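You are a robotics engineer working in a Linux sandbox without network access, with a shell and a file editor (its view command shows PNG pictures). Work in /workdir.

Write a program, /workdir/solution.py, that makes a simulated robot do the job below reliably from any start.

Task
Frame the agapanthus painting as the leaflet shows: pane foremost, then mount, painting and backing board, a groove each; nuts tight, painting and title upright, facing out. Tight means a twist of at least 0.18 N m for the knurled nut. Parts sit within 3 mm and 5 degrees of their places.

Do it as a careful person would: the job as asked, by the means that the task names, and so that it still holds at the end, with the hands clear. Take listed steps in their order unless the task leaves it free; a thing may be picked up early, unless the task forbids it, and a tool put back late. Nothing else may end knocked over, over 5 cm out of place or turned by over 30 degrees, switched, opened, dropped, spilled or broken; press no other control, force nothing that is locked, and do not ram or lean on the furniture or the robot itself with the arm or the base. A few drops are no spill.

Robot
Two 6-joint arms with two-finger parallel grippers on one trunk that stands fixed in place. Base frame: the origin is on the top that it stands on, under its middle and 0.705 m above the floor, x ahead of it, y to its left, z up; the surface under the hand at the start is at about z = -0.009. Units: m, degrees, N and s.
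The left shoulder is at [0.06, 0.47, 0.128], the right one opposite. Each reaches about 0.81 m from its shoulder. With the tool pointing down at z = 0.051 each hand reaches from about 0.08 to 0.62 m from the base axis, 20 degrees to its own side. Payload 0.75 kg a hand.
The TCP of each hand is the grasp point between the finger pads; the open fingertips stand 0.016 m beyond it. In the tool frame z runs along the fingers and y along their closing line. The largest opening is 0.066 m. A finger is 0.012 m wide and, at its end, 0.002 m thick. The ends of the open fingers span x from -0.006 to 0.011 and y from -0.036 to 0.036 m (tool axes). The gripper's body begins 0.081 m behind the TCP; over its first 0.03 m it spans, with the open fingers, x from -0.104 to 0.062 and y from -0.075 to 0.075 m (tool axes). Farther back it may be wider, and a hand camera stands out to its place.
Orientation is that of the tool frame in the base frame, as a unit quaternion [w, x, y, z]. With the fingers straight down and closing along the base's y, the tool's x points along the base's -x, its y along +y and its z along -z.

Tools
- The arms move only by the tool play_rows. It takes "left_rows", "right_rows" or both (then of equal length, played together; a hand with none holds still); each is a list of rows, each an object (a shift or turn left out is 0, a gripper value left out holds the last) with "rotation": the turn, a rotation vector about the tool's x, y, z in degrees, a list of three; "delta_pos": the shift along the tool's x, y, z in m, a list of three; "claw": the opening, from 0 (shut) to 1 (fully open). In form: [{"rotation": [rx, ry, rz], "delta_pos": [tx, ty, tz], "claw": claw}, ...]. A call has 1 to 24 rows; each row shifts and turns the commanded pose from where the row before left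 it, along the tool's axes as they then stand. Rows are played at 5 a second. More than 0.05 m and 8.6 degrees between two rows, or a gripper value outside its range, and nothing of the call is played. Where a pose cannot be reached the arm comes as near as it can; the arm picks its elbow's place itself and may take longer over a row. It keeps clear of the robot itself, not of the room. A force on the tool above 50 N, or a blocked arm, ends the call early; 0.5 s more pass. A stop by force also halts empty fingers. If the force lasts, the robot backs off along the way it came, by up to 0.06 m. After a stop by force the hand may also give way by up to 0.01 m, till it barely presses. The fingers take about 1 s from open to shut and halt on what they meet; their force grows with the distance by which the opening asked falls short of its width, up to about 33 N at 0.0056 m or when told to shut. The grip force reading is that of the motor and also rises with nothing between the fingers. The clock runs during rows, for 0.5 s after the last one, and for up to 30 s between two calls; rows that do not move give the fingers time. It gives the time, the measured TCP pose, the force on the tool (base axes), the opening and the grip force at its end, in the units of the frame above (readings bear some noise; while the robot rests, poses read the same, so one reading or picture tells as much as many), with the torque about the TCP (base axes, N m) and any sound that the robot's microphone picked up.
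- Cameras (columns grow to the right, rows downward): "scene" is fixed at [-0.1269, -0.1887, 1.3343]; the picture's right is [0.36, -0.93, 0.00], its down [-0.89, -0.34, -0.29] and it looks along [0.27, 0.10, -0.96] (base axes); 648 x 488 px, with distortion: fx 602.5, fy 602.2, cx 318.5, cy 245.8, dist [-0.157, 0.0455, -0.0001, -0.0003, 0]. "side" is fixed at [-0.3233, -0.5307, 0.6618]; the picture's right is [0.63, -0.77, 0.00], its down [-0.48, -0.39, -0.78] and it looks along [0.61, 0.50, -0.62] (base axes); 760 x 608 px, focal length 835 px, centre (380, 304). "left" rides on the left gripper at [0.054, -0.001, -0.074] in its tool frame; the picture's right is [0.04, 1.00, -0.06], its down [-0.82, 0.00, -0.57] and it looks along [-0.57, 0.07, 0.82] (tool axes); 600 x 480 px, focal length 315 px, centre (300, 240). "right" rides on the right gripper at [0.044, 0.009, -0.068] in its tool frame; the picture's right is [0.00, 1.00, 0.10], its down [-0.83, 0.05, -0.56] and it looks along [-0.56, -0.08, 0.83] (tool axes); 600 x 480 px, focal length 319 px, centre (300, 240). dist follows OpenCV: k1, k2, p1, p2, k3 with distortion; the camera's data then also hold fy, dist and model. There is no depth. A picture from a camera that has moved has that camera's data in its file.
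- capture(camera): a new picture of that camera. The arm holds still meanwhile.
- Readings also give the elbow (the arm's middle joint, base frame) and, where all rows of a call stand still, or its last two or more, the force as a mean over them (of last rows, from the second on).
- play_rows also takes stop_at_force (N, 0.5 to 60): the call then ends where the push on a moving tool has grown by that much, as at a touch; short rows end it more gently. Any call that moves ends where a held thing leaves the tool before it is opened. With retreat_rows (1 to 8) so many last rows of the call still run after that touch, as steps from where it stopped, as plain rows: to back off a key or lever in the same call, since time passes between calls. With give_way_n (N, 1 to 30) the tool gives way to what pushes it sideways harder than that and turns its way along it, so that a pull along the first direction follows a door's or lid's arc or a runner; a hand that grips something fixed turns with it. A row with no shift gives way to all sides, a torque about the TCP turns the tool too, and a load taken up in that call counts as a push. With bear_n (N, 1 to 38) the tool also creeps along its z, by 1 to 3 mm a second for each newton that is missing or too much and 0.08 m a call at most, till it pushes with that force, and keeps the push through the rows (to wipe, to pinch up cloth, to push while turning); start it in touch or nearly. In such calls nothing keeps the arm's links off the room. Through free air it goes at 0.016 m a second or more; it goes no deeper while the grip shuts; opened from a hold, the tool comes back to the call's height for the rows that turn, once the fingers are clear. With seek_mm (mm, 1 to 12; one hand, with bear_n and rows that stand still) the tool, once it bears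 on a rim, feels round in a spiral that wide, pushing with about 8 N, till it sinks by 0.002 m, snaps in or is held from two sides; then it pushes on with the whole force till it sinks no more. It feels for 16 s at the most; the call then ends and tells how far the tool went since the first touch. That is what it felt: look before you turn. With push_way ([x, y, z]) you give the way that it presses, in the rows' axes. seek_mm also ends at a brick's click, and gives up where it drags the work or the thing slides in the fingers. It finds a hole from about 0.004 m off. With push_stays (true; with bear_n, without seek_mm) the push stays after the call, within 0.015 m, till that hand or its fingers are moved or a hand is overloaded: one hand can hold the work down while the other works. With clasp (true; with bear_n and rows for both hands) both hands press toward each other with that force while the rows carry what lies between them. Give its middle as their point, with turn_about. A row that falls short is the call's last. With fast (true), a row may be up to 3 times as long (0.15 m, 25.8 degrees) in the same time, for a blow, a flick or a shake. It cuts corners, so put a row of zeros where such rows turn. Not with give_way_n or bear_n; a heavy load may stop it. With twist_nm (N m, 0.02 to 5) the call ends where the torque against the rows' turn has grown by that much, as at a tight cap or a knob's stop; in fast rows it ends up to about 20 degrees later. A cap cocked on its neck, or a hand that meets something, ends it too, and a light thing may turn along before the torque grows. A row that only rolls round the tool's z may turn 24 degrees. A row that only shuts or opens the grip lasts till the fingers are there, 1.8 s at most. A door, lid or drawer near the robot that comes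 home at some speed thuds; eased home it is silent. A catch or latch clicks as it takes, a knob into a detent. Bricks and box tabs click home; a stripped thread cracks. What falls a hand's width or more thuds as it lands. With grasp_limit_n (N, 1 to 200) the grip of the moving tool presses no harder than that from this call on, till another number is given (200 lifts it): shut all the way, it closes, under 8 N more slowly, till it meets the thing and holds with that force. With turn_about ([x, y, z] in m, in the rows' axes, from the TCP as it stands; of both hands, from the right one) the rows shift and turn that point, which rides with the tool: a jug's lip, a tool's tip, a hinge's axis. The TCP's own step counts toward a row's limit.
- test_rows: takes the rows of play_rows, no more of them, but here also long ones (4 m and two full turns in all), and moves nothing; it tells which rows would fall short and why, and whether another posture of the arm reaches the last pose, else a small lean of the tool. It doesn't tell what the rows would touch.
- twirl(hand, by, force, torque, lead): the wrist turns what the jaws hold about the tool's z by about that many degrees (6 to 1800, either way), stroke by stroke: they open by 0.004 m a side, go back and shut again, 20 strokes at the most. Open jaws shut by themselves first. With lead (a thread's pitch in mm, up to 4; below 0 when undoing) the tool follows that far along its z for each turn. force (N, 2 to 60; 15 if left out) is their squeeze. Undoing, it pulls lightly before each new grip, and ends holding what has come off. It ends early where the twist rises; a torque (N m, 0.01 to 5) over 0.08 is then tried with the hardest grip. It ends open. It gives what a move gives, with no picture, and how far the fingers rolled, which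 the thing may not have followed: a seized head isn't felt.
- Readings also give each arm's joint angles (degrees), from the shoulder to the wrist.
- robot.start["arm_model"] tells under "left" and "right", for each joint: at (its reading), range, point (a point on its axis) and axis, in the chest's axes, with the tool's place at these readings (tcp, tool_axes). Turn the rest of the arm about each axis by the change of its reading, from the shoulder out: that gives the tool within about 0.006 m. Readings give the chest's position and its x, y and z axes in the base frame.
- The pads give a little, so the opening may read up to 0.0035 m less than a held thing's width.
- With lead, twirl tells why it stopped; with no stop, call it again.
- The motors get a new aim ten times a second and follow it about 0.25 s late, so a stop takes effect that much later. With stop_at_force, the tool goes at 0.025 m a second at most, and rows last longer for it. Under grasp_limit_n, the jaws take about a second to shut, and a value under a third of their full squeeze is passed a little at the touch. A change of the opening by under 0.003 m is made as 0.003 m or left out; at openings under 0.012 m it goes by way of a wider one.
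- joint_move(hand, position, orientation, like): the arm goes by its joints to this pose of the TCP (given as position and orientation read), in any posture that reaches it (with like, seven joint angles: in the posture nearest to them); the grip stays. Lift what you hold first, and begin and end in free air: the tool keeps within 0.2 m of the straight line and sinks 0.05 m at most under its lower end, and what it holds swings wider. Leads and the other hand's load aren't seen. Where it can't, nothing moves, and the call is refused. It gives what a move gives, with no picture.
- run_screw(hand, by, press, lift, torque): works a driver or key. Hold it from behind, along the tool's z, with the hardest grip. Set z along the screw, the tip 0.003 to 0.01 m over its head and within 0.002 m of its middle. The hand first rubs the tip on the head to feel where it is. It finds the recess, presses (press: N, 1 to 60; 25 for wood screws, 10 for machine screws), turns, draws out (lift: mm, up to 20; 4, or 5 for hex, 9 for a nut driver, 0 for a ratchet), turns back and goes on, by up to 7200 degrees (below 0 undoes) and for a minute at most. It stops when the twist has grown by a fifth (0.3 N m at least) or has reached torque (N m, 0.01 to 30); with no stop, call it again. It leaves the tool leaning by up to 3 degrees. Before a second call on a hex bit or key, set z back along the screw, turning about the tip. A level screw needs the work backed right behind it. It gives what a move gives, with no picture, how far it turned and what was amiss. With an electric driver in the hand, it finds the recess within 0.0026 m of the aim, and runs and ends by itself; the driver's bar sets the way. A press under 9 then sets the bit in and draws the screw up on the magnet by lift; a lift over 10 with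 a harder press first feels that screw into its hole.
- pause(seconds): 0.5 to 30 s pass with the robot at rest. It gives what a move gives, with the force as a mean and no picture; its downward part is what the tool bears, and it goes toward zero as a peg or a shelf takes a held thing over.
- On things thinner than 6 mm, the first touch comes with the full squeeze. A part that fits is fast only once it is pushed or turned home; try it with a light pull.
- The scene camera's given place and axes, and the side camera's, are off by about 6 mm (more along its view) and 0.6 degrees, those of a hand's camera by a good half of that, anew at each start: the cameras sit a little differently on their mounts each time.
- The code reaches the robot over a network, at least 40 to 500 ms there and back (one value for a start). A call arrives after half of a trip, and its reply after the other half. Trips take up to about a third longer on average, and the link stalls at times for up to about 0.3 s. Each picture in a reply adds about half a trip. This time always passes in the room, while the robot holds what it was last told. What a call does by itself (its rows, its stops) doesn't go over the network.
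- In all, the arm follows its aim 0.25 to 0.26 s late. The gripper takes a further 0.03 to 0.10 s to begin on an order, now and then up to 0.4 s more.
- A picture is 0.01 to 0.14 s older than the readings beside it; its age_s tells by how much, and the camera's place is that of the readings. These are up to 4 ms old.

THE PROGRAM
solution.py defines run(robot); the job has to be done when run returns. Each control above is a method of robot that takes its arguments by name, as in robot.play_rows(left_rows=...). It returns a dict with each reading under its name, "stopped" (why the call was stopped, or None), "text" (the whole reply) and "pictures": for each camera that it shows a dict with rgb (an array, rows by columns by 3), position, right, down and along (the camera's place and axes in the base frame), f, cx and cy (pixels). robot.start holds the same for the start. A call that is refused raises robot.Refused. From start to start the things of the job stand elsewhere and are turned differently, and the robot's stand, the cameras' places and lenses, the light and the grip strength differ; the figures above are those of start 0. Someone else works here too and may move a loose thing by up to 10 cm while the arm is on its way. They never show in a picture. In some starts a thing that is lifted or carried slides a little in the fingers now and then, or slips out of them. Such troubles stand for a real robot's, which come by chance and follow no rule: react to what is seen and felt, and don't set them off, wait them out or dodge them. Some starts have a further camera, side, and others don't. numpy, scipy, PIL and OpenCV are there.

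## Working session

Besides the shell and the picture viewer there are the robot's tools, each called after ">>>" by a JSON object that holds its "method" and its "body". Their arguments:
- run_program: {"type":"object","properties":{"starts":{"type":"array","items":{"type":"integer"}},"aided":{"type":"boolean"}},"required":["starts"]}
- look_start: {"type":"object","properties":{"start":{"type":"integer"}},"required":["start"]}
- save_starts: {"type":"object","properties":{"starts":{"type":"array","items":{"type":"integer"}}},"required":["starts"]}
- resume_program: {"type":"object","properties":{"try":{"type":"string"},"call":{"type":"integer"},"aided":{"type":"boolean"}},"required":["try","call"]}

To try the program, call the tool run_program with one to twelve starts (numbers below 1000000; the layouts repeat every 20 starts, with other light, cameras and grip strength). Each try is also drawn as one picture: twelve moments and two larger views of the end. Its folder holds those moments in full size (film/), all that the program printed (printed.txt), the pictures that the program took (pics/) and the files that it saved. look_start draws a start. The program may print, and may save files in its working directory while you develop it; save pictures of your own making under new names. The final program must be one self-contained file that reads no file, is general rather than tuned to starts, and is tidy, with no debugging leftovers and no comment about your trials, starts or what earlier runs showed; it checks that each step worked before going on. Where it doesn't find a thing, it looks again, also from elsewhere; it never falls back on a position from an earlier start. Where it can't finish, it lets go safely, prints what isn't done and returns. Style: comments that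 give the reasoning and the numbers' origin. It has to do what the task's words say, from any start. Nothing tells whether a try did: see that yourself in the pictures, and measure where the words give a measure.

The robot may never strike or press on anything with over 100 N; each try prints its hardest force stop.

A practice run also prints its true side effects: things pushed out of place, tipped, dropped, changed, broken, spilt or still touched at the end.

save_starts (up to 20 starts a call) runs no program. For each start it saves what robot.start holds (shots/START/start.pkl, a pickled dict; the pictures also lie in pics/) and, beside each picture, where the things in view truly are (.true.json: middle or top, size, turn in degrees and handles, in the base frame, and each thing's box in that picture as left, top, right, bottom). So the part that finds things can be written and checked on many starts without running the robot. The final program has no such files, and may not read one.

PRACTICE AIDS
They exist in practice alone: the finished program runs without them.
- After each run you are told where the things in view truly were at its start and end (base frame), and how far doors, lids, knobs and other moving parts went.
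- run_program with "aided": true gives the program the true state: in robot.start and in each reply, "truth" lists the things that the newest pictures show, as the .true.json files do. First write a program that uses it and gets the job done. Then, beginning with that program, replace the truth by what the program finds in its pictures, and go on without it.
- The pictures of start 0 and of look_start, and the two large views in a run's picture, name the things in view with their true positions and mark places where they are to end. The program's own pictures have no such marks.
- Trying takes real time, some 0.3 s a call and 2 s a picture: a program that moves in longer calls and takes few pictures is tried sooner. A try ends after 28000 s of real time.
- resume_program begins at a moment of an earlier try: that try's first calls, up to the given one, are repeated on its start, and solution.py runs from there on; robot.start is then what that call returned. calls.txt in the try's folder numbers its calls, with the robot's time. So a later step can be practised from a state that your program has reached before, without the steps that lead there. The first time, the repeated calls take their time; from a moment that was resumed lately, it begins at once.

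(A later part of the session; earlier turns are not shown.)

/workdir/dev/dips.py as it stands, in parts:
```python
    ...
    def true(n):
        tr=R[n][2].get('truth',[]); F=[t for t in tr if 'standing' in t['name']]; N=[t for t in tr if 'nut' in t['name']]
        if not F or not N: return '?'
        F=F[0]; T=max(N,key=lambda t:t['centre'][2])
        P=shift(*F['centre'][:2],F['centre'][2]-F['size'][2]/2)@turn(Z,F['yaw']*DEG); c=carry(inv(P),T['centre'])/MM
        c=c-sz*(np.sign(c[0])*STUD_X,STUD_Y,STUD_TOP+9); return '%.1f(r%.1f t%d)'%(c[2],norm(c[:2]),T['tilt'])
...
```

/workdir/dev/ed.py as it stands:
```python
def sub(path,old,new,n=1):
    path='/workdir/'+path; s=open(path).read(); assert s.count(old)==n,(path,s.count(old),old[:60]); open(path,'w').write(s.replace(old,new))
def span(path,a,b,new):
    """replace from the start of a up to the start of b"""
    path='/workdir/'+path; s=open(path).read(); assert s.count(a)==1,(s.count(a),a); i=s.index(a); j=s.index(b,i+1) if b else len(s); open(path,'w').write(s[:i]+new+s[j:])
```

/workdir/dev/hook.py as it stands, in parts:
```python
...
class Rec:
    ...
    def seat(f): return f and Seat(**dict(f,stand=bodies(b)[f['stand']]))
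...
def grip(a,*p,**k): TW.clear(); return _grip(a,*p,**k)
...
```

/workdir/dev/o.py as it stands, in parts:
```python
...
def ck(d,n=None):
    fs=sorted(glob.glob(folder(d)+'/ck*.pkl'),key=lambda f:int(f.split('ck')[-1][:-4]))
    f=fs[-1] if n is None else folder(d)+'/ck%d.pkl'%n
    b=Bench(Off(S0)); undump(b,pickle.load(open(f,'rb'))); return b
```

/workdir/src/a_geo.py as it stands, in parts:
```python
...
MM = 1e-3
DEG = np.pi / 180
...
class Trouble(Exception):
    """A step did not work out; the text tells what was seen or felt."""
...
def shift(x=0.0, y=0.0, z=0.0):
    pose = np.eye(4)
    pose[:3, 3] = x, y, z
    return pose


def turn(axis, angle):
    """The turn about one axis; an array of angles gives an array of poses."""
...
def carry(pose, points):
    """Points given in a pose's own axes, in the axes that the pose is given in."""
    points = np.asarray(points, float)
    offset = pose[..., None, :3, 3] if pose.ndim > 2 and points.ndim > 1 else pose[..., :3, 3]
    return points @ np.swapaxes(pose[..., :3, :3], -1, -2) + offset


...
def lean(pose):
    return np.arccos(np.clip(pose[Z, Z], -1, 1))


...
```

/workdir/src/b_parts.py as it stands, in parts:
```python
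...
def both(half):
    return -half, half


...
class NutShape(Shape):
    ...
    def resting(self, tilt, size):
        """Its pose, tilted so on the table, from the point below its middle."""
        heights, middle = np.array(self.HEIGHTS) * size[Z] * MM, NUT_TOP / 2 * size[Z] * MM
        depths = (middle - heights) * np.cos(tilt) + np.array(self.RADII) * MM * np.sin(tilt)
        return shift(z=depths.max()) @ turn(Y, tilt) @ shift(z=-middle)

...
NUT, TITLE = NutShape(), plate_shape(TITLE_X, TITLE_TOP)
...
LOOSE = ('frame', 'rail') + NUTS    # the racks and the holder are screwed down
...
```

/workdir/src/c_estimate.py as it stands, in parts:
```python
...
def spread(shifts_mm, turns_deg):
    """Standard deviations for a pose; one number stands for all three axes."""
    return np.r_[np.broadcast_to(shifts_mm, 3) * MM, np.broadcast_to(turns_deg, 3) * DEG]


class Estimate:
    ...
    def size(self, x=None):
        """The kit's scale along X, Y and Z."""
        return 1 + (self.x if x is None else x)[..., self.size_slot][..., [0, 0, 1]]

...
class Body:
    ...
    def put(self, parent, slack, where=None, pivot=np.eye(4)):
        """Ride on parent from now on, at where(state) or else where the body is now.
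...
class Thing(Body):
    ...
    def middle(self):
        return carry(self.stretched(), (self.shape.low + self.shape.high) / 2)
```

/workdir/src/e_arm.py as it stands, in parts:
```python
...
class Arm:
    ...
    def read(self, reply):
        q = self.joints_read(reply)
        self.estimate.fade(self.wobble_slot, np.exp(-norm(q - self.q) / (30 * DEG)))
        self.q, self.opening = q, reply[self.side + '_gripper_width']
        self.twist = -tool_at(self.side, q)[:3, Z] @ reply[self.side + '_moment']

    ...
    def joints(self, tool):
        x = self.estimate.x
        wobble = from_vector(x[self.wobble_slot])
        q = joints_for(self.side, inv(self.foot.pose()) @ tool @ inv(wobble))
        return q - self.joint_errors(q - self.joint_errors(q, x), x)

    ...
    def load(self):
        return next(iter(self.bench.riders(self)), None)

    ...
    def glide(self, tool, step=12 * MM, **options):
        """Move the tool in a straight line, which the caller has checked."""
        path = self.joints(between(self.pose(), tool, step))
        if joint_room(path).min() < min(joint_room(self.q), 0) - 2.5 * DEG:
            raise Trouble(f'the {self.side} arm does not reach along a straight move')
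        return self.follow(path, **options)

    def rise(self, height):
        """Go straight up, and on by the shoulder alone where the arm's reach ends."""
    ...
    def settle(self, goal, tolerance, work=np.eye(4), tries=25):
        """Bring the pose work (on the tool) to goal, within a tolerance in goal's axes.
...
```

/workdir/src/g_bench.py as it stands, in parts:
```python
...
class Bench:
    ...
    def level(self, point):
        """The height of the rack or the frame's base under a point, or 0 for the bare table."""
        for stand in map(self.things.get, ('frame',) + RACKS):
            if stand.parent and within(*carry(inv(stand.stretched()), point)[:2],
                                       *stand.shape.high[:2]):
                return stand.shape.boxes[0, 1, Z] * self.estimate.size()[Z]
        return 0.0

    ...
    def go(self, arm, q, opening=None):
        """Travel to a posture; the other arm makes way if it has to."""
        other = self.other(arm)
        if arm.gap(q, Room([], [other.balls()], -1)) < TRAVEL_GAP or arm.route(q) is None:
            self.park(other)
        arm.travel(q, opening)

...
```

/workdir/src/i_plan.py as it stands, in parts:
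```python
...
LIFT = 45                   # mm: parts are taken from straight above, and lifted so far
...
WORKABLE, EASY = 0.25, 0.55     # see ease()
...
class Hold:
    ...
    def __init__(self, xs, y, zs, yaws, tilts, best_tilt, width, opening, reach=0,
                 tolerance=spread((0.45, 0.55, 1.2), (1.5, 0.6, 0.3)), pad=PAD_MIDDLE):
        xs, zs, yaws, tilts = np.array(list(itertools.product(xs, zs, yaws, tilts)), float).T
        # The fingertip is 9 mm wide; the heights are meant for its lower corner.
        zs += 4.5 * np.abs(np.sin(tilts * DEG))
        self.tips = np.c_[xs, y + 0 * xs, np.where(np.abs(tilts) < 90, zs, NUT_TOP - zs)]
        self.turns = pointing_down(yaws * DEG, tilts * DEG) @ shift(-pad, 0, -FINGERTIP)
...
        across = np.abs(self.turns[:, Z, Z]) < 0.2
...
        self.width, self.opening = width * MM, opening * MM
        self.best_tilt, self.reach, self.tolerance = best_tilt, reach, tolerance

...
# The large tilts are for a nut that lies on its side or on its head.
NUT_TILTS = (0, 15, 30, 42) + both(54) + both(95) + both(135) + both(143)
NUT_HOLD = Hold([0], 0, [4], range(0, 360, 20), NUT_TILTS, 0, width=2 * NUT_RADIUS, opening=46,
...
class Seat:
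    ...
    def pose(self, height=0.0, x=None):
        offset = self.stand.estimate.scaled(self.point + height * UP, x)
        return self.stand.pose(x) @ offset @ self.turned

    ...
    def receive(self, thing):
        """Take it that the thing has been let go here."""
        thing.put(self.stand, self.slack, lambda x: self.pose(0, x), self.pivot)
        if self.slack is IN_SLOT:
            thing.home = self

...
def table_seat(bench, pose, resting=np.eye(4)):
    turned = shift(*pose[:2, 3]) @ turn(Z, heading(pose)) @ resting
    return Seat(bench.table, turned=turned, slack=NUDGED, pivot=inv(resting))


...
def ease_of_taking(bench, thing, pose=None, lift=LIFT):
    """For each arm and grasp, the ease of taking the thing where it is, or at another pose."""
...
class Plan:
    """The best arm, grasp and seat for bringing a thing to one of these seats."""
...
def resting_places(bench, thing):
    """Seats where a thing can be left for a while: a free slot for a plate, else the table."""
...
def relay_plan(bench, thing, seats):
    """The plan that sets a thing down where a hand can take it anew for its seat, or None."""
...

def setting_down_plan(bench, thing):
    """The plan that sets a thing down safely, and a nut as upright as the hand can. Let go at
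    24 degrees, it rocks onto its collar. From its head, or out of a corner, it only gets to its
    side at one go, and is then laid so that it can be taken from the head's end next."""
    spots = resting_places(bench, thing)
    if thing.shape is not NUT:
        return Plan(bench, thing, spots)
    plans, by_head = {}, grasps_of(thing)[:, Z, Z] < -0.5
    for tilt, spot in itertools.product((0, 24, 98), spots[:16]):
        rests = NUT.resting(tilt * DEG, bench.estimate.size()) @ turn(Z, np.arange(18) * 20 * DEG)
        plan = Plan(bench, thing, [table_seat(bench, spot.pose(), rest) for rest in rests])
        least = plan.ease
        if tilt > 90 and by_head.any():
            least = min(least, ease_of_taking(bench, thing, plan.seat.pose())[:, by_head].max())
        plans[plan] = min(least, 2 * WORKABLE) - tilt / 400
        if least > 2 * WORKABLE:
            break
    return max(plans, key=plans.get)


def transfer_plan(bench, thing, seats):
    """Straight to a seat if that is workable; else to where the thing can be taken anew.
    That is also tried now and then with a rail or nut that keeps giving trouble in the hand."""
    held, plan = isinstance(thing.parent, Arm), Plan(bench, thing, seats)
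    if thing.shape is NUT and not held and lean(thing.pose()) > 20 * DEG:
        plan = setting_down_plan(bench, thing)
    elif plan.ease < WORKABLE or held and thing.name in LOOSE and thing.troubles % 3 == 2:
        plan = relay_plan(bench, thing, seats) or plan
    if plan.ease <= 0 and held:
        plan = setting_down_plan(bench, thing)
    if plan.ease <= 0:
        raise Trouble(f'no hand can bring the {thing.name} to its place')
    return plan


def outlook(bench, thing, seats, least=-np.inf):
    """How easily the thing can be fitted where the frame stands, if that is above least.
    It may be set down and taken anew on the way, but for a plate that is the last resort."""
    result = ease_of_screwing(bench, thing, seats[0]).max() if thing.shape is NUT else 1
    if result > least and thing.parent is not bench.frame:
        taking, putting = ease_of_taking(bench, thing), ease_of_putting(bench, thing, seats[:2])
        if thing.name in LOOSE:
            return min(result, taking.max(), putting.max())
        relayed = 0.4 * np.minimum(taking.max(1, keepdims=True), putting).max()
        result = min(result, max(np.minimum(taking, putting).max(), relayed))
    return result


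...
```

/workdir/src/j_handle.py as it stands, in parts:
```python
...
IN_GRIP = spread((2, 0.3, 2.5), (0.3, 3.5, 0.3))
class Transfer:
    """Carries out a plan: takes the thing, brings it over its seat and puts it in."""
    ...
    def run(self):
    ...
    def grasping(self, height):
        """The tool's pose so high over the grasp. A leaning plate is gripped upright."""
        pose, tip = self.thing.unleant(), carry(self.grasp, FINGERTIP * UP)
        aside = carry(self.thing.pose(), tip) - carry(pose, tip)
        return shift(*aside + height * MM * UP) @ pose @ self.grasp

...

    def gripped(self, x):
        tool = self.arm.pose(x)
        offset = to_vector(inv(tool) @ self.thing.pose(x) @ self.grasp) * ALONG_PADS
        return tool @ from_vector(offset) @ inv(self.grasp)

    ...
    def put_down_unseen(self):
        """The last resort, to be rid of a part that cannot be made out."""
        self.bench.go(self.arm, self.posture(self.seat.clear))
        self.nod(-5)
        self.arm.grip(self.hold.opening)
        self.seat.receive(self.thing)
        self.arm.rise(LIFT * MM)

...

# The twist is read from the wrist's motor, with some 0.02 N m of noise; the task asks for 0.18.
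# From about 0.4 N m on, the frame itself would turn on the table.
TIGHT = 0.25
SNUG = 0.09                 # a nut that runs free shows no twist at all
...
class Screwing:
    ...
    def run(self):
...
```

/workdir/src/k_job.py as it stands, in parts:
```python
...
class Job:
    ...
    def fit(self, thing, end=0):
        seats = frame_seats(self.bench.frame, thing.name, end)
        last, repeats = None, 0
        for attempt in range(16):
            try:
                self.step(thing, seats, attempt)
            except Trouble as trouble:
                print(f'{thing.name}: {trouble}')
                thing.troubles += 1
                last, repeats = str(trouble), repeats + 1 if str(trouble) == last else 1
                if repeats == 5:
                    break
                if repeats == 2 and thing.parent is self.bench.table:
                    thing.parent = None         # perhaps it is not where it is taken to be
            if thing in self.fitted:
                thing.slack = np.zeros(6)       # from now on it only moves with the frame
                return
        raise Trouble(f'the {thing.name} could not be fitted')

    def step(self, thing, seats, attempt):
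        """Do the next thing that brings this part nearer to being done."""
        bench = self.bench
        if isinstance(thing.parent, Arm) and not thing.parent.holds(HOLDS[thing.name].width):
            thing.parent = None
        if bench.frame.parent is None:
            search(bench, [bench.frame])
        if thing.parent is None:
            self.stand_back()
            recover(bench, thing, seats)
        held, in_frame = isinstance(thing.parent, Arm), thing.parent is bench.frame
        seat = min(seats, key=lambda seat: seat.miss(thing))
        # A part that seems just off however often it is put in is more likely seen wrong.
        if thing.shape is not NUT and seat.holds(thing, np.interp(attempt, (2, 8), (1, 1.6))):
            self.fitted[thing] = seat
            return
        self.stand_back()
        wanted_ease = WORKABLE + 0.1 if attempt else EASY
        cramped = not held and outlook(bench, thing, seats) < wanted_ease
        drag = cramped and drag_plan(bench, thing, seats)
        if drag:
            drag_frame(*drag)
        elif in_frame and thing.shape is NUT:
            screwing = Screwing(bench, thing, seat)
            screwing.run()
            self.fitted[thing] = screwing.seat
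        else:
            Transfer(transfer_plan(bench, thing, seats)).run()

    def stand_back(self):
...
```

View /workdir/v/m.png

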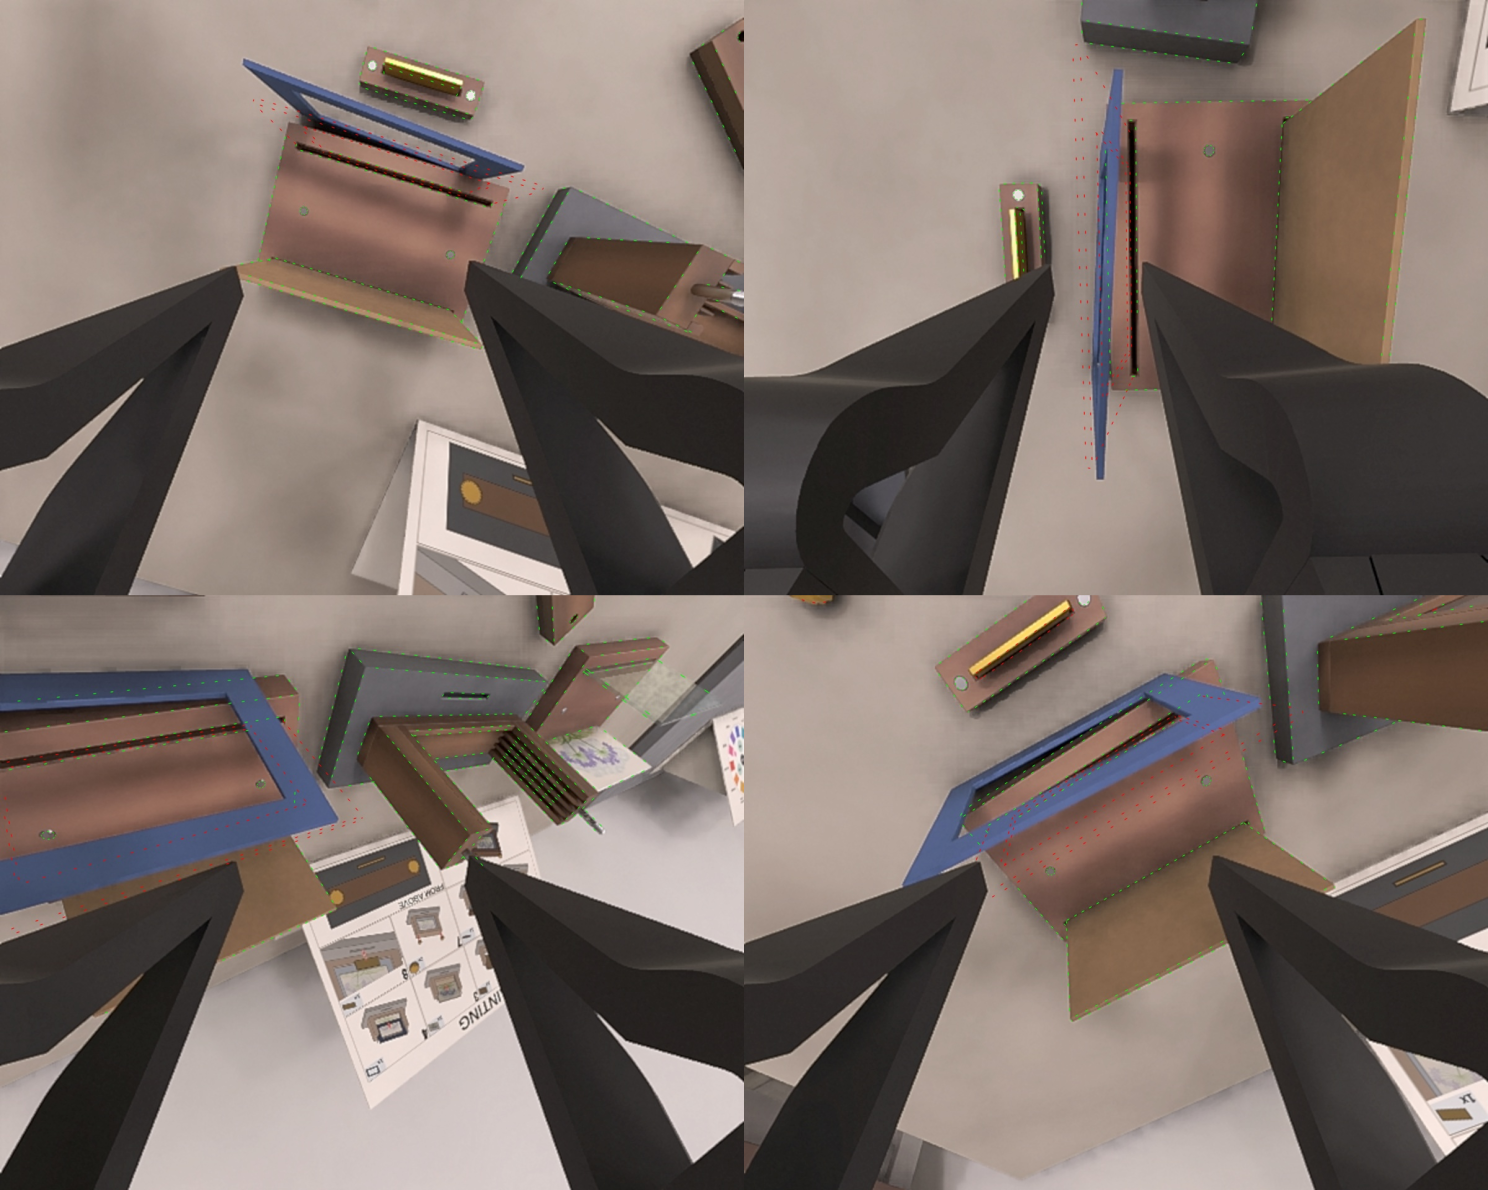

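>>> {"method": "save_starts", "body": {"starts": [1000,1001,1002,1003,1004,1005,1006,1007,1008,1009,1010,1011,1012,1013,1014,1015,1016,1017,1018,1019]}}

```text
shots/1000: start.pkl, pics/000_scene.true.json, pics/000_right.true.json, pics/000_left.true.json, pics/000_side.true.json
shots/1001: start.pkl, pics/000_scene.true.json, pics/000_right.true.json, pics/000_left.true.json, pics/000_side.true.json
shots/1002: start.pkl, pics/000_scene.true.json, pics/000_right.true.json, pics/000_left.true.json, pics/000_side.true.json
shots/1003: start.pkl, pics/000_scene.true.json, pics/000_right.true.json, pics/000_left.true.json, pics/000_side.true.json
shots/1004: start.pkl, pics/000_scene.true.json, pics/000_right.true.json, pics/000_left.true.json, pics/000_side.true.json
shots/1005: start.pkl, pics/000_scene.true.json, pics/000_right.true.json, pics/000_left.true.json, pics/000_side.true.json
shots/1006: start.pkl, pics/000_scene.true.json, pics/000_right.true.json, pics/000_left.true.json, pics/000_side.true.json
shots/1007: start.pkl, pics/000_scene.true.json, pics/000_right.true.json, pics/000_left.true.json, pics/000_side.true.json
shots/1008: start.pkl, pics/000_scene.true.json, pics/000_right.true.json, pics/000_left.true.json, pics/000_side.true.json
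shots/1009: start.pkl, pics/000_scene.true.json, pics/000_right.true.json, pics/000_left.true.json, pics/000_side.true.json
shots/1010: start.pkl, pics/000_scene.true.json, pics/000_right.true.json, pics/000_left.true.json, pics/000_side.true.json
shots/1011: start.pkl, pics/000_scene.true.json, pics/000_right.true.json, pics/000_left.true.json, pics/000_side.true.json
shots/1012: start.pkl, pics/000_scene.true.json, pics/000_right.true.json, pics/000_left.true.json, pics/000_side.true.json
shots/1013: start.pkl, pics/000_scene.true.json, pics/000_right.true.json, pics/000_left.true.json, pics/000_side.true.json
shots/1014: start.pkl, pics/000_scene.true.json, pics/000_right.true.json, pics/000_left.true.json, pics/000_side.true.json
shots/1015: start.pkl, pics/000_scene.true.json, pics/000_right.true.json, pics/000_left.true.json, pics/000_side.true.json
shots/1016: start.pkl, pics/000_scene.true.json, pics/000_right.true.json, pics/000_left.true.json, pics/000_side.true.json
shots/1017: start.pkl, pics/000_scene.true.json, pics/000_right.true.json, pics/000_left.true.json, pics/000_side.true.json
shots/1018: start.pkl, pics/000_scene.true.json, pics/000_right.true.json, pics/000_left.true.json, pics/000_side.true.json
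shots/1019: start.pkl, pics/000_scene.true.json, pics/000_right.true.json, pics/000_left.true.json, pics/000_side.true.json
```

```bash
cd /workdir; cat > dev/var.py <<'EOF'
import glob,json,pickle,collections,numpy as np,re
S={}
def add(s,ts):
    for t in ts:
        if 'leaflet' in t['name']: continue
        S.setdefault(s,{}).setdefault(t['name'],set()).add((*t['centre'],t['yaw'],t.get('tilt',0)))
for f in glob.glob('shots/*/pics/*.true.json'):
    j=json.load(open(f)); add(int(f.split('/')[1]), j if isinstance(j,list) else j.get('things',j))
for f in glob.glob('runs/*/rec.pkl'):
    try: s=pickle.load(open(f,'rb'))[2]
    except Exception: continue
    if isinstance(s,dict) and s.get('clock',9)<1 and s.get('truth'): add(int(f.split('/')[1].split('start')[1]),s['truth'])
print(len(S),'starts')
for s in sorted(S):
    for name,ps in S[s].items():
        for p in ps:
            others=[min(np.hypot(p[0]-q[0],p[1]-q[1])*1000+abs((p[3]-q[3]+180)%360-180)*.5+abs(p[4]-q[4])*.5 for q in S[o][name]) for o in S if o!=s and o%20==s%20 and name in S[o]]
            if others and np.min(others)>4: print(s,name,p,'%.0f'%np.min(others),len(others))
EOF
python3 dev/var.py | head -40
```

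```text
166 starts
```

```bash
cd /workdir && cat >> dev/var.py <<'EOF'
for s in sorted(S):
    if s%20==9: print(s,S[s].get('blue window mount'))
for l in range(20):
    print(l,[s for s in sorted(S) if s%20==l], {n[:4]:len({tuple(np.round(np.array(p[:2])*100)) for s in S if s%20==l for p in S[s].get(n,[])}) for n in ('blue window mount',)})
EOF
python3 dev/var.py; ls -d runs/0[34]* | sed 's/.*start//' | awk '{c[$1%20]++} END{for(i=0;i<20;i++) printf "%d:%d ",i,c[i]}'; ls -d runs/*start{9,29,49,109,129,149,169,189} 2>/dev/null | tr '\n' ' '
```

```text
166 starts
9 {(0.329, -0.207, 0.055, -87.0, 2)}
29 {(0.329, -0.207, 0.055, -87.0, 2)}
49 {(0.329, -0.207, 0.055, -87.0, 2)}
109 {(0.329, -0.207, 0.055, -87.0, 2)}
129 {(0.329, -0.207, 0.055, -87.0, 2)}
149 {(0.329, -0.207, 0.055, -87.0, 2)}
169 {(0.329, -0.207, 0.055, -87.0, 2)}
229 {(0.309, -0.219, 0.05, -91.0, 5)}
1009 {(0.31, -0.218, 0.05, -91.0, 5)}
0 [0, 20, 100, 120, 140, 160, 180, 1000] {'blue': 1}
1 [1, 21, 41, 101, 121, 141, 161, 221, 1001] {'blue': 1}
2 [2, 22, 102, 122, 142, 162, 222, 1002] {'blue': 1}
3 [3, 103, 123, 143, 163, 183, 1003] {'blue': 1}
4 [4, 24, 104, 124, 144, 164, 224, 1004] {'blue': 1}
5 [5, 25, 45, 105, 125, 145, 165, 185, 1005] {'blue': 1}
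6 [6, 26, 106, 126, 146, 166, 226, 1006] {'blue': 1}
7 [7, 27, 107, 127, 147, 167, 187, 227, 1007] {'blue': 1}
8 [8, 28, 48, 108, 128, 148, 168, 188, 208, 1008] {'blue': 1}
9 [9, 29, 49, 109, 129, 149, 169, 229, 1009] {'blue': 2}
10 [10, 30, 110, 130, 150, 170, 190, 1010] {'blue': 1}
11 [11, 31, 111, 131, 151, 171, 191, 231, 1011] {'blue': 1}
12 [12, 32, 112, 132, 152, 172, 232, 1012] {'blue': 1}
13 [13, 33, 113, 133, 153, 173, 193, 1013] {'blue': 1}
14 [14, 34, 114, 134, 154, 174, 194, 1014] {'blue': 1}
15 [15, 35, 115, 135, 155, 175, 235, 1015] {'blue': 1}
16 [16, 36, 116, 136, 156, 176, 196, 216, 1016] {'blue': 1}
17 [17, 37, 117, 137, 157, 177, 197, 1017] {'blue': 1}
18 [18, 118, 138, 158, 178, 238, 1018] {'blue': 1}
19 [19, 39, 119, 139, 159, 179, 239, 1019] {'blue': 1}
0:3 1:3 2:3 3:3 4:3 5:3 6:3 7:7 8:5 9:3 10:3 11:4 12:10 13:3 14:3 15:3 16:5 17:3 18:3 19:3 runs/007_start9 runs/010_start29 runs/011_start29 runs/012_start29 runs/013_start29 runs/014_start29 runs/015_start29 runs/016_start29 runs/027_start49 runs/033_start149 runs/042_start169 
```

```bash
cd /workdir && cp -r shots/9 /tmp/shots9_old
```

```text
(no output)
```

>>> {"method": "save_starts", "body": {"starts": [169,189,209,1029,1049,1069,1089,1109,5009,77009,500009,900029]}}

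```text
shots/169: start.pkl, pics/000_scene.true.json, pics/000_right.true.json, pics/000_left.true.json, pics/000_side.true.json
shots/189: start.pkl, pics/000_scene.true.json, pics/000_right.true.json, pics/000_left.true.json, pics/000_side.true.json
shots/209: start.pkl, pics/000_scene.true.json, pics/000_right.true.json, pics/000_left.true.json, pics/000_side.true.json
shots/1029: start.pkl, pics/000_scene.true.json, pics/000_right.true.json, pics/000_left.true.json, pics/000_side.true.json
shots/1049: start.pkl, pics/000_scene.true.json, pics/000_right.true.json, pics/000_left.true.json, pics/000_side.true.json
shots/1069: start.pkl, pics/000_scene.true.json, pics/000_right.true.json, pics/000_left.true.json, pics/000_side.true.json
shots/1089: start.pkl, pics/000_scene.true.json, pics/000_right.true.json, pics/000_left.true.json, pics/000_side.true.json
shots/1109: start.pkl, pics/000_scene.true.json, pics/000_right.true.json, pics/000_left.true.json, pics/000_side.true.json
shots/5009: start.pkl, pics/000_scene.true.json, pics/000_right.true.json, pics/000_left.true.json, pics/000_side.true.json
shots/77009: start.pkl, pics/000_scene.true.json, pics/000_right.true.json, pics/000_left.true.json, pics/000_side.true.json
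shots/500009: start.pkl, pics/000_scene.true.json, pics/000_right.true.json, pics/000_left.true.json, pics/000_side.true.json
shots/900029: start.pkl, pics/000_scene.true.json, pics/000_right.true.json, pics/000_left.true.json, pics/000_side.true.json
```

```bash
cd /workdir && python3 dev/var.py | grep "{(" 
```

```text
9 {(0.329, -0.207, 0.055, -87.0, 2)}
29 {(0.329, -0.207, 0.055, -87.0, 2)}
49 {(0.329, -0.207, 0.055, -87.0, 2)}
109 {(0.329, -0.207, 0.055, -87.0, 2)}
129 {(0.329, -0.207, 0.055, -87.0, 2)}
149 {(0.329, -0.207, 0.055, -87.0, 2)}
169 {(0.329, -0.207, 0.055, -87.0, 2)}
189 {(0.329, -0.207, 0.055, -87.0, 2)}
209 {(0.329, -0.207, 0.055, -87.0, 2)}
229 {(0.309, -0.219, 0.05, -91.0, 5)}
1009 {(0.31, -0.218, 0.05, -91.0, 5)}
1029 {(0.329, -0.207, 0.055, -87.0, 2)}
1049 {(0.329, -0.207, 0.055, -87.0, 2)}
1069 {(0.329, -0.207, 0.055, -87.0, 2)}
1089 {(0.329, -0.207, 0.055, -87.0, 2)}
1109 {(0.329, -0.207, 0.055, -87.0, 2)}
5009 {(0.329, -0.207, 0.055, -87.0, 2)}
77009 {(0.329, -0.207, 0.055, -87.0, 2)}
500009 {(0.329, -0.207, 0.055, -87.0, 2)}
900029 {(0.329, -0.207, 0.055, -87.0, 2)}
```

```bash
cd /workdir && for f in runs/02[7-9]*/printed.txt runs/0[34]*/printed.txt; do grep -H "left the tool" $f | sed 's/runs.//; s/.printed.txt//; s/_start/ /; s/: the .* arm was stopped//; s/: stopped in//; s/(.*//'; done | tr '\n' ';'; echo; sed -n '/^class Look/,$p' src/d_vision.py
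```

```text
027 41:title on its way row 7 ;027 45:mount while aiming row 13 ;032 150:second nut while lifting row 6 ;033 151:first nut while lifting row 9 ;033 153:first nut on its way row 8 ;040 152:the left arm was stopped on its way row 6 ;042 167:second nut on its way row 13 ;043 167:first nut while lifting row 9 ;043 167:first nut while lifting row 7 ;043 208:rail while lifting row 6 ;044 167:first nut while lifting row 3 ;046 222:second nut on its way row 8 ;046 231:second nut while lifting row 9 ;046 232:first nut while lifting row 9 ;
class Look:
    """Pictures of one moment. They are fitted together, before the arms move again."""

    def __init__(self, estimate, pictures):
        self.estimate, self.pictures, self.picture = estimate, pictures, pictures[0]
        self.fits = {}          # for each thing, the share of its edges that was found

    def marks(self, things, others):
        all_marks = [Marks(picture, thing, others) for picture in self.pictures for thing in things]
        return [marks for marks in all_marks if marks.count]

    def align(self, things, others):
        """Bring things to within some pixels of their edges, if they may be farther off."""
        all_marks = self.marks(things, others)
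        counts = [marks.count for marks in all_marks]
        if sum(counts) < 8:
            return
        some = slice(None, None, 1 + sum(counts) // 400)
        modes, slopes = self.estimate.modes(lambda x: np.concatenate(
            [marks.pixels_at(x) for marks in all_marks], -2)[..., some, :], 8)
        doubt = np.sqrt(2 * (slopes ** 2).sum() / len(slopes))
        if doubt < 7:
            return
        owners = np.repeat([marks.picture for marks in all_marks], counts)[some]
        pixels, directions, weights = (
            values[some] for values in joined(all_marks, 'pixels', 'directions', 'weights'))

        def score(steps, width):
            moved, total = pixels + (steps @ slopes.T).reshape(len(steps), -1, 2), 0
            for picture in self.pictures:
                own = owners == picture
                total += 2 * picture.nearness(moved[:, own], directions[own], width) @ weights[own]
            return total

        step = best_step(score, slopes, np.geomspace(min(doubt / 2, 10), 1.4, 7), 2500)
        self.estimate.absorb(modes, step, slopes.T @ slopes / len(slopes) / 1.5 ** 2)

    def fit(self, thing, others, least=GOOD_FIT):
        """Fit a thing's edges, take the result in if enough of them are found, and tell so."""
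        before = self.estimate.snapshot()
        # From above, little else of the frame shows than the rail and the nuts on it.
        group = [thing] + [part for part in others if part.parent is thing and part.name in LOOSE]
        if not thing.shape.clear:
            self.align(group, others)
        self.fits[thing] = self.refine(self.marks(group, others))
        if not self.confirms(thing, least):
            self.estimate.restore(before)
        return self.confirms(thing, least)

    def refine(self, all_marks):
        """Move marks onto edges. Gives the share that found one, or None for too few marks."""
        estimate = self.estimate
        if sum(marks.count for marks in all_marks) < 8:
            return None
        worth, share, noise, bleed, metres = joined(all_marks, 'weights', 'share', 'noise',
                                                    'bleed', 'metres')

        def offsets(x):
            return np.concatenate([marks.offsets(x) for marks in all_marks], -1)

        # The last mode changes no state: colour bleeds, so that a nut may look larger than it is.
        modes, slopes = estimate.modes(offsets, 2 + 6 * len(all_marks))
        modes, slopes = np.pad(modes, ((0, 0), (0, 1))), np.c_[slopes, bleed]
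        doubt = norm(slopes, axis=1)
        if worth.sum() < min(4 + 2 * doubt.mean(), 14):     # a chance match is too likely
            return None
        reach = np.clip(round(3 * doubt.max()), 7, 30)
        found, strength = np.concatenate([marks.crossings(reach) for marks in all_marks], 1)
        step, index = np.zeros(slopes.shape[1]), np.arange(len(found))

        def score(steps, width):
            # A lone edge on a mark's normal is strong evidence, one among many is weak.
            blurred = cv2.GaussianBlur(strength, (0, 1), 2 * width)
            odds = np.log(0.3 + 0.7 * blurred / (strength.mean(1, keepdims=True) + 0.1))
            bins = np.round(2 * steps @ slopes.T).astype(int) + odds.shape[1] // 2
            return odds[index, bins.clip(0, odds.shape[1] - 1)] @ (worth * share ** 0.5)

        if doubt.mean() > 0.7:
            step = best_step(score, slopes, np.geomspace(max(doubt.mean() / 2, 1), 0.6, 5), 1500)
        for width in (3, 2.5, 2, 2, 1.7, 1.7):
            window = width * noise
            misses = found - (offsets(estimate.x + modes @ step) + step[-1] * bleed)[:, None]
            nearest = (np.log(strength + 1e-300) - 0.5 * (misses / window[:, None]) ** 2).argmax(1)
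            miss = np.where(strength[index, nearest] > 0, misses[index, nearest], 1e3)
            weights = worth * share / (noise * (1 + (miss / window) ** 2)) ** 2
            information = (slopes.T * weights) @ slopes
            step = np.linalg.solve(np.eye(len(step)) + information,
                                   (slopes.T * weights) @ (miss + slopes @ step))
        # From afar, neighbouring edges blur into one, so such a picture is trusted less.
        estimate.absorb(modes, step, information / max(np.median(metres) / MM, 1) ** 3)
        return np.average(np.abs(miss) < 2 * noise, weights=worth)

    def follow(self, thing, others, slips):
        """Fit a known thing. If that goes badly it may have slipped, so it is tried afresh
        within each of these spreads."""
        before = self.estimate.snapshot()
        self.fit(thing, others)
        for slip in filter(np.any, slips):
            best, after = self.fits[thing], self.estimate.snapshot()
            if best is None or best > 0.85:
                return
            self.estimate.restore(before)
            thing.loosen(slip)
            if not self.fit(thing, others, max(best + 0.12, GOOD_FIT)):
                self.estimate.restore(after)
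                self.fits[thing] = best

    def confirms(self, thing, least=GOOD_FIT):
        return (self.fits.get(thing) or 0) >= least
```

```bash
cd /workdir && grep -n "" runs/046_start231/log.txt | sed -n '/held thing/,$p' | head -32 | cut -c1-130; ls runs/046_start231 | grep ck | sort -V | tail -7 | tr '\n' ' '
```

```text
312:540  1033 STOP play_rows stopped in row 9 (left hand): the held thing left the tool; the commanded pose is now the measured on
313:540  1033 take w 0.0 TROUBLE the left arm was stopped while lifting: stopped in row 9 (left hand): the held thing left the too
314:540  1033 !!!!! TROUBLE the left arm was stopped while lifting: stopped in row 9 (left hand): the held thing left the tool; th
315:540  1033 ===== second nut
316:543  1044 travel l [ 25 -32 105   0  95   0] ->  (3 calls 0.0s)
317:544  1044 look s fram 84 rrck 88 lrck 97 hold 99 rail 72 moun 72 firs 94
318:548  1058 travel l [-48  30  44   5  99 165] ->  (4 calls 0.0s)
319:549  1058 look l fram 76 lrck 94 rrck 99 rail 86 back 99 seco 0 firs 99
320:551  1066 travel l [-29  22  71 -36  87 115] ->  (2 calls 0.0s)
321:552  1066 look l fram 74 rrck 97 rail 81 back 99 seco 11
322:555  1077 travel l [ 25 -32 105   0  95   0] ->  (3 calls 0.0s)
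323:556  1077 look s fram 83 rrck 88 lrck 97 hold 99 rail 72 moun 67 firs 94
324:556  1077 find second nut 0.9444444444444444 -> True (0 calls 0.6s)
325:558  1085 travel l [-40  13 110 -21  72 -35] ->  (2 calls 0.0s)
326:559  1085 look l lrck 87 seco 93 fram 87
327:561  1092 travel l [-58  21  97   6  82 -93] ->  (2 calls 0.0s)
328:562  1092 look l lrck 87 seco 89
329:564  1099 travel l [-33  16 112 -33  72 -63] ->  (2 calls 0.1s)
330:565  1099 look l lrck 81 seco 94
331:567  1108 travel l [ 25 -32 105   0  95   0] ->  (2 calls 0.0s)
332:568  1108 look s fram 83 rrck 88 lrck 99 hold 99 seco 81 rail 72 moun 67 firs 99
333:568  1108 !!!!! TROUBLE no hand can bring the second nut to its place
334:568  1108 ===== second nut
335:569  1108 look s fram 83 rrck 88 lrck 99 hold 99 seco 81 rail 72 moun 78 firs 94
336:569  1108 !!!!! TROUBLE no hand can bring the second nut to its place
337:569  1108 ===== second nut
338:570  1108 look s fram 83 rrck 88 lrck 97 hold 99 rail 72 moun 72 firs 99
339:574  1183 travel l [-48  30  44   5  99 165] ->  (4 calls 0.0s)
340:575  1183 look l fram 75 lrck 94 rrck 99 rail 88 back 99 seco 0 firs 99
341:577  1190 travel l [-29  22  71 -36  87 115] ->  (2 calls 0.0s)
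342:578  1190 look l fram 74 rrck 99 rail 83 back 99 seco 11
343:581  1202 travel l [ 25 -32 105   0  95   0] ->  (3 calls 0.0s)
ck398.pkl ck525.pkl ck540.pkl ck568.pkl ck569.pkl ck588.pkl ck589.pkl 
```

```bash
cd /workdir && cat > dev/t231.py <<'EOF'
exec(open('/workdir/dev/o.py').read())
b=ck('046_start231',568); nut=b.things['second nut']; R=b.things['left rack']
print(lean(nut.pose())/DEG, nut.pose()[:3,Z], carry(inv(R.pose()),nut.middle())/MM, (inv(R.pose())@nut.pose())[:3,Z], b.estimate.size())
print(NUT_TILTS); print(ease_of_taking(b,nut).reshape(2,18,-1).max(1))
L=load('046_start231'); print([(t['centre'],t['yaw'],t['tilt']) for t in L[565][2]['truth'] if 'nut' in t['name']])
ims=[cv2.imread('runs/046_start231/o%03d.jpg'%n)[100:700,300:900] for n in (559,562,565)]
cv2.imwrite('v/m.png',cv2.resize(np.hstack(ims),None,fx=.7,fy=.7,interpolation=cv2.INTER_AREA))
EOF
OMP_NUM_THREADS=1 python3 dev/t231.py
```

```text
51.00503995678586 [-0.37  0.68  0.63] [ 80.64 -73.93  12.41] [-0.71 -0.31  0.63] [1.   1.   1.07]
(0, 15, 30, 42, -54, 54, -95, 95, -135, 135, -143, 143)
[[-1.04 -0.01 -0.79 -0.26 -0.08 -0.29 -0.1  -0.55 -1.19 -1.13 -1.67 -1.67]
 [-9.42 -7.53 -5.51 -3.9  -2.36 -2.36 -0.64 -0.88 -0.38 -0.5  -0.19 -0.04]]
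[([0.268, 0.204, 0.01], 40.0, 49), ([0.371, -0.059, 0.168], 3.0, 0)]
```

View /workdir/v/m.png

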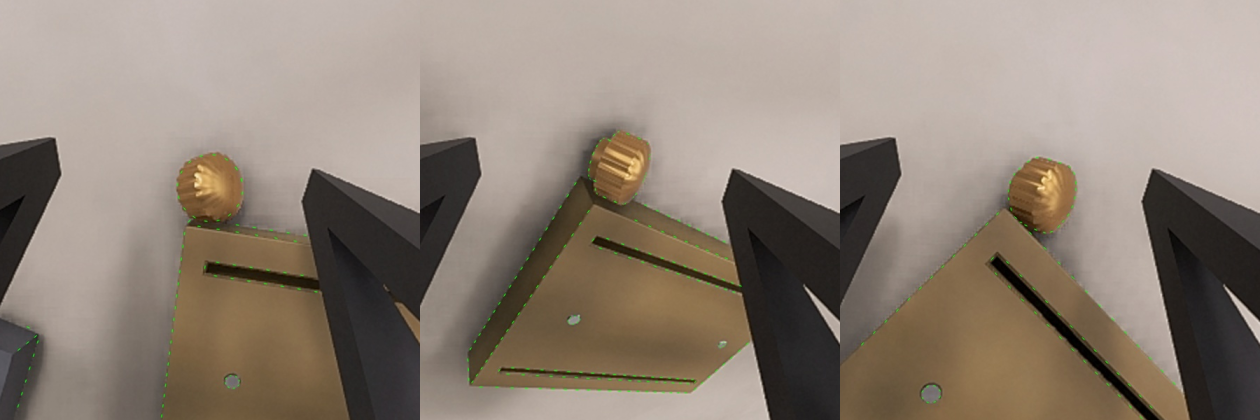

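```bash
cd /workdir && sed -n '/^class Body/,$p' src/c_estimate.py; sed -n '/    def load/,/^$/p;/    def holds/,/^$/p;/    def rise/,/^$/p;/    def grip/,/^$/p;/    def travel/,/^$/p' src/e_arm.py
```

```text
class Body:
    """Anything with an uncertain pose. It rides on its parent: the table, a part or a hand."""

    def __init__(self, estimate, parent=None, base=None, deviations=(0,) * 6):
        self.estimate, self.parent = estimate, parent
        self.base = np.eye(4) if base is None else base
        self.slot, self.slack, self.pivot = estimate.unknowns(deviations), deviations, np.eye(4)

    def on_parent(self, x=None):
        return self.base @ from_vector((self.estimate.x if x is None else x)[..., self.slot])

    def pose(self, x=None):
        return self.parent.pose(x) @ self.on_parent(x) if self.parent else self.on_parent(x)

    def put(self, parent, slack, where=None, pivot=np.eye(4)):
        """Ride on parent from now on, at where(state) or else where the body is now.

        slack tells how far it may be off that place, and how far it may slip later on.
        """
        estimate, where = self.estimate, where or self.pose

        def relative(x):
            return inv(parent.pose(x)) @ where(x)

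        base = relative(estimate.x)
        root, slopes = estimate.slopes(lambda x: to_vector(inv(base) @ relative(x)))
        root[self.slot] = slopes
        estimate.x[self.slot], estimate.cov = 0, root @ root.T
        self.parent, self.base, self.slack, self.pivot = parent, base, slack, pivot
        self.loosen(slack)

    def loosen(self, deviations):
        """Allow for a chance move along and about the axes of the body's pivot."""
        axes = self.pivot[:3, :3]
        lever = np.kron(np.eye(2), axes)
        lever[:3, 3:] = np.cross(self.pivot[:3, 3], axes.T).T
        self.estimate.cov[self.slot, self.slot] += lever @ np.diag(np.square(deviations)) @ lever.T


class Thing(Body):
    """A part of the kit, or a stand. It has no parent while its place is not known."""

    def __init__(self, estimate, name):
        super().__init__(estimate)
        self.name, self.shape = name, SHAPES[name]
        self.home = None        # the slot where a plate last stood
        self.turned = 0.0       # how far a nut has been screwed on,
        self.snug = False       # and whether it has been felt to bear
        self.troubles = 0       # how many steps with it have gone wrong

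    def stretched(self, x=None):
        """Takes the points of its shape to the base frame."""
        size = self.estimate.size(x)
        return self.pose(x) * np.concatenate([size, np.ones_like(size[..., :1])], -1)[..., None, :]

    def at(self, *point_mm, x=None):
        """The pose, with this thing's axes, of a point of the parts' tables."""
        return self.pose(x) @ self.estimate.scaled(point_mm, x)

    def unleant(self):
        """Its pose without the few degrees that it may lean in a slot; a nut may lie any way."""
        return self.pose() if self.shape is NUT else upright(self.pose())

    def middle(self):
        return carry(self.stretched(), (self.shape.low + self.shape.high) / 2)
    def load(self):
        return next(iter(self.bench.riders(self)), None)

    def rise(self, height):
        """Go straight up, and on by the shoulder alone where the arm's reach ends."""
        pose, path = self.pose(), [self.q]
        heights = np.linspace(0, height, 2 + int(height / (7 * MM)))[1:]
        for q in self.joints(np.array([shift(z=z) @ pose for z in heights])):
            if joint_room(q) < min(joint_room(self.q), 0) - DEG or norm(q - path[-1]) > 20 * DEG:
                q = raised(path[-1], pose[:3, 3], self.side, heights[0])
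            path.append(q)
        stopped = self.follow(path[1:], learn=False)
        if stopped:
            raise Trouble(f'the {self.side} arm was stopped while lifting: {stopped}')

    def travel(self, goal, opening=None):
        """Go to a posture through free air; where the way is narrow, more slowly."""
        for pace in (1, 0.55, 0.3):
            corners = self.route(goal, pace * TRAVEL_GAP)
            if corners:
                break
        else:
            raise Trouble(f'the {self.side} arm finds no clear way')
        self.regain_command()
        path = [self.q]
        for corner in corners:
            tools = tool_at(self.side, np.linspace(path[-1], corner, 21))
            steps = to_vector(inv(tools[:-1]) @ tools[1:]) * 20
            count = max(norm(steps[:, :3], axis=1).max() / ROW_SHIFT,
                        norm(steps[:, 3:], axis=1).max() / ROW_TURN,
                        np.abs(corner - path[-1]).max() / (8 * DEG))
            shares = np.linspace(0, 1, int(count / pace) + 2)[1:]
            shares = np.insert(shares, -1, 1 - shares[0] / 3)       # ease into each corner
            path += list(path[-1] + shares[:, None] * (corner - path[-1]))
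        stopped = self.follow(path[1:], opening=opening)
        if stopped:
            raise Trouble(f'the {self.side} arm was stopped on its way: {stopped}')

    def grip(self, opening):
        """Move the fingers alone; they have arrived when this returns."""
        rows = {self.side + '_rows': [{'claw': min(opening / MAX_OPENING, 1.0)}, {}, {}]}
        if self.bench.call('play_rows', **rows)['stopped']:
            self.lose_command()

    def holds(self, width):
        """Whether the fingers stand as on a thing so wide; the pads give, so they read less."""
        width = width * self.estimate.size()[X]
        return max(width - 5 * MM, 0.9 * MM) < self.opening < width + 2.5 * MM
```

```bash
cd /workdir && python3 - <<'EOF'
exec(open('dev/ed.py').read())
sub('src/i_plan.py',"""        # Fingers that come across a part's axis have to reach a little past it.
        across = np.abs(self.turns[:, Z, Z]) < 0.2
        self.turns[across] = self.turns[across] @ shift(z=2 * MM)
""","")
sub('src/i_plan.py'," + both(95)","")
span('src/i_plan.py','def setting_down_plan','def outlook','''def setting_down_plan(bench, thing):
    """The plan that sets a thing down safely, and a nut as upright as the hand can. Let go at
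    24 degrees, it rocks onto its collar; from its head it only gets to its side at one go."""
    spots = resting_places(bench, thing)
    if thing.shape is not NUT:
        return Plan(bench, thing, spots)
    plans = {}
    for tilt, spot in itertools.product((0, 24, 98), spots[:16]):
        rests = NUT.resting(tilt * DEG, bench.estimate.size()) @ turn(Z, np.arange(18) * 20 * DEG)
        plan = Plan(bench, thing, [table_seat(bench, spot.pose(), rest) for rest in rests])
        plans[plan] = plan.ease - tilt / 500
        if plan.ease > 2 * WORKABLE:
            break
    return max(plans, key=plans.get)


def clearing_plan(bench, nut):
    """The plan that lays a nut where the hands can get at it from the most sides."""
    spots = sorted(resting_places(bench, nut)[:80],
                   key=lambda spot: -(ease_of_taking(bench, nut, spot.pose()) > WORKABLE).sum())
    return Plan(bench, nut, spots[:8])


def transfer_plan(bench, thing, seats):
    """Straight to a seat if that is workable; else to where the thing can be taken anew.
    That is also tried now and then with a rail or nut that keeps giving trouble in the hand."""
    held, plan = isinstance(thing.parent, Arm), Plan(bench, thing, seats)
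    if plan.ease < WORKABLE or held and thing.name in LOOSE and thing.troubles % 3 == 2:
        plan = relay_plan(bench, thing, seats) or plan
    if plan.ease <= 0 and held:
        plan = setting_down_plan(bench, thing)
    if plan.ease <= 0:
        raise Trouble(f'no hand can bring the {thing.name} to its place')
    return plan


''')
sub('src/j_handle.py','''    def gripped(self, x):
''','''    def take_unseen(self):
        """Grip a part that does not lie as the plan has it, however it comes into the fingers."""
        arm = self.arm
        self.bench.go(arm, arm.joints(self.grasping(LIFT)), self.hold.opening)
        for height in (22, 1):
            arm.glide(self.grasping(height), 6 * MM)
            arm.settle(self.grasping(height), spread(1, 1))
        arm.grip(0)
        self.thing.put(arm, IN_GRIP)
        arm.rise(LIFT * MM)

    def gripped(self, x):
''')
sub('src/j_handle.py','''        """The last resort, to be rid of a part that cannot be made out."""''','''        """Be rid of a part that cannot be made out in the fingers."""''')
sub('src/j_handle.py','''

# The twist is read from''','''

def stand_up(bench, nut):
    """Take a step toward standing a fallen nut up. Against a rack, say, no grasp fits it; being
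    nearly a ball, it is then taken as if it stood, laid in the open and looked for anew."""
    plan, middle = setting_down_plan(bench, nut), nut.middle()
    if plan.ease > WORKABLE:
        Transfer(plan).run()
        return
    table_seat(bench, shift(*middle), shift(z=bench.level(middle))).receive(nut)
    nut.troubles += 1
    plan = clearing_plan(bench, nut)
    if plan.ease > 0:
        Transfer(plan).take_unseen()
        Transfer(plan).put_down_unseen()
    nut.parent = None
    if plan.ease <= 0:
        raise Trouble(f'no hand gets at the {nut.name}')


# The twist is read from''')
sub('src/k_job.py','''        else:
            Transfer(transfer_plan''','''        elif not held and thing.shape is NUT and lean(thing.pose()) > 20 * DEG:
            stand_up(bench, thing)
        else:
            Transfer(transfer_plan''')
sub('src/k_job.py','range(16)','range(24)')
EOF
cat > dev/t231.py <<'EOF'
exec(open('/workdir/dev/o.py').read())
for d,n,name in (('046_start231',568,'second nut'),('043_start167',740,'first nut')):
    b=ck(d,n); nut=b.things[name]; middle=nut.middle()
    table_seat(b, shift(*middle), shift(z=b.level(middle))).receive(nut)
    t=time.time(); p=clearing_plan(b,nut); print(p.ease,p.arm.side,p.grasp[Z,Z],p.seat.pose()[:2,3],time.time()-t)
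    for tilt in (51,90):
        es=[]
        for yaw in range(0,360,30):
            table_seat(b,p.seat.pose()@turn(Z,yaw*DEG),NUT.resting(tilt*DEG,b.estimate.size())).receive(nut); es.append(ease_of_taking(b,nut).max())
        print(tilt,np.array(es))
EOF
OMP_NUM_THREADS=1 python3 dev/t231.py
```

```text
1.0 left -1.0 [0.23 0.05] 1.9169268608093262
51 [1. 1. 1. 1. 1. 1. 1. 1. 1. 1. 1. 1.]
90 [1.   1.   0.98 1.   1.   0.9  0.68 1.   1.   1.   1.   1.  ]
0.26870919286694445 left -1.0 [0.38 0.02] 1.5780344009399414
51 [1. 1. 1. 1. 1. 1. 1. 1. 1. 1. 1. 1.]
90 [ 1.    0.65 -0.    0.65  1.    1.    1.    0.26  0.06  0.96  1.    1.  ]
```

```bash
cd /workdir && cat > dev/t231b.py <<'EOF'
exec(open('/workdir/dev/o.py').read())
for d,n,name in (('046_start231',568,'second nut'),('043_start167',740,'first nut')):
    b=ck(d,n); nut=b.things[name]; middle=nut.middle()
    table_seat(b, shift(*middle), shift(z=b.level(middle))).receive(nut)
    p=clearing_plan(b,nut)
    for tilt,yaw in ((180,0),(90,0),(90,90),(90,180),(90,270),(51,0),(51,180)):
        table_seat(b,p.seat.pose()@turn(Z,yaw*DEG),NUT.resting(tilt*DEG,b.estimate.size())).receive(nut); q=setting_down_plan(b,nut); print(tilt,yaw,'%.2f %.0f'%(q.ease,lean(q.seat.pose())/DEG),end=' | ')
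    print()
EOF
OMP_NUM_THREADS=1 python3 dev/t231b.py
```

```text
180 0 1.00 98 | 90 0 0.63 24 | 90 90 1.00 98 | 90 180 0.55 24 | 90 270 1.00 24 | 51 0 1.00 0 | 51 180 1.00 0 | 
180 0 1.00 98 | 90 0 1.00 24 | 90 90 0.55 24 | 90 180 0.55 24 | 90 270 0.96 24 | 51 0 0.99 0 | 51 180 1.00 0 | 
```

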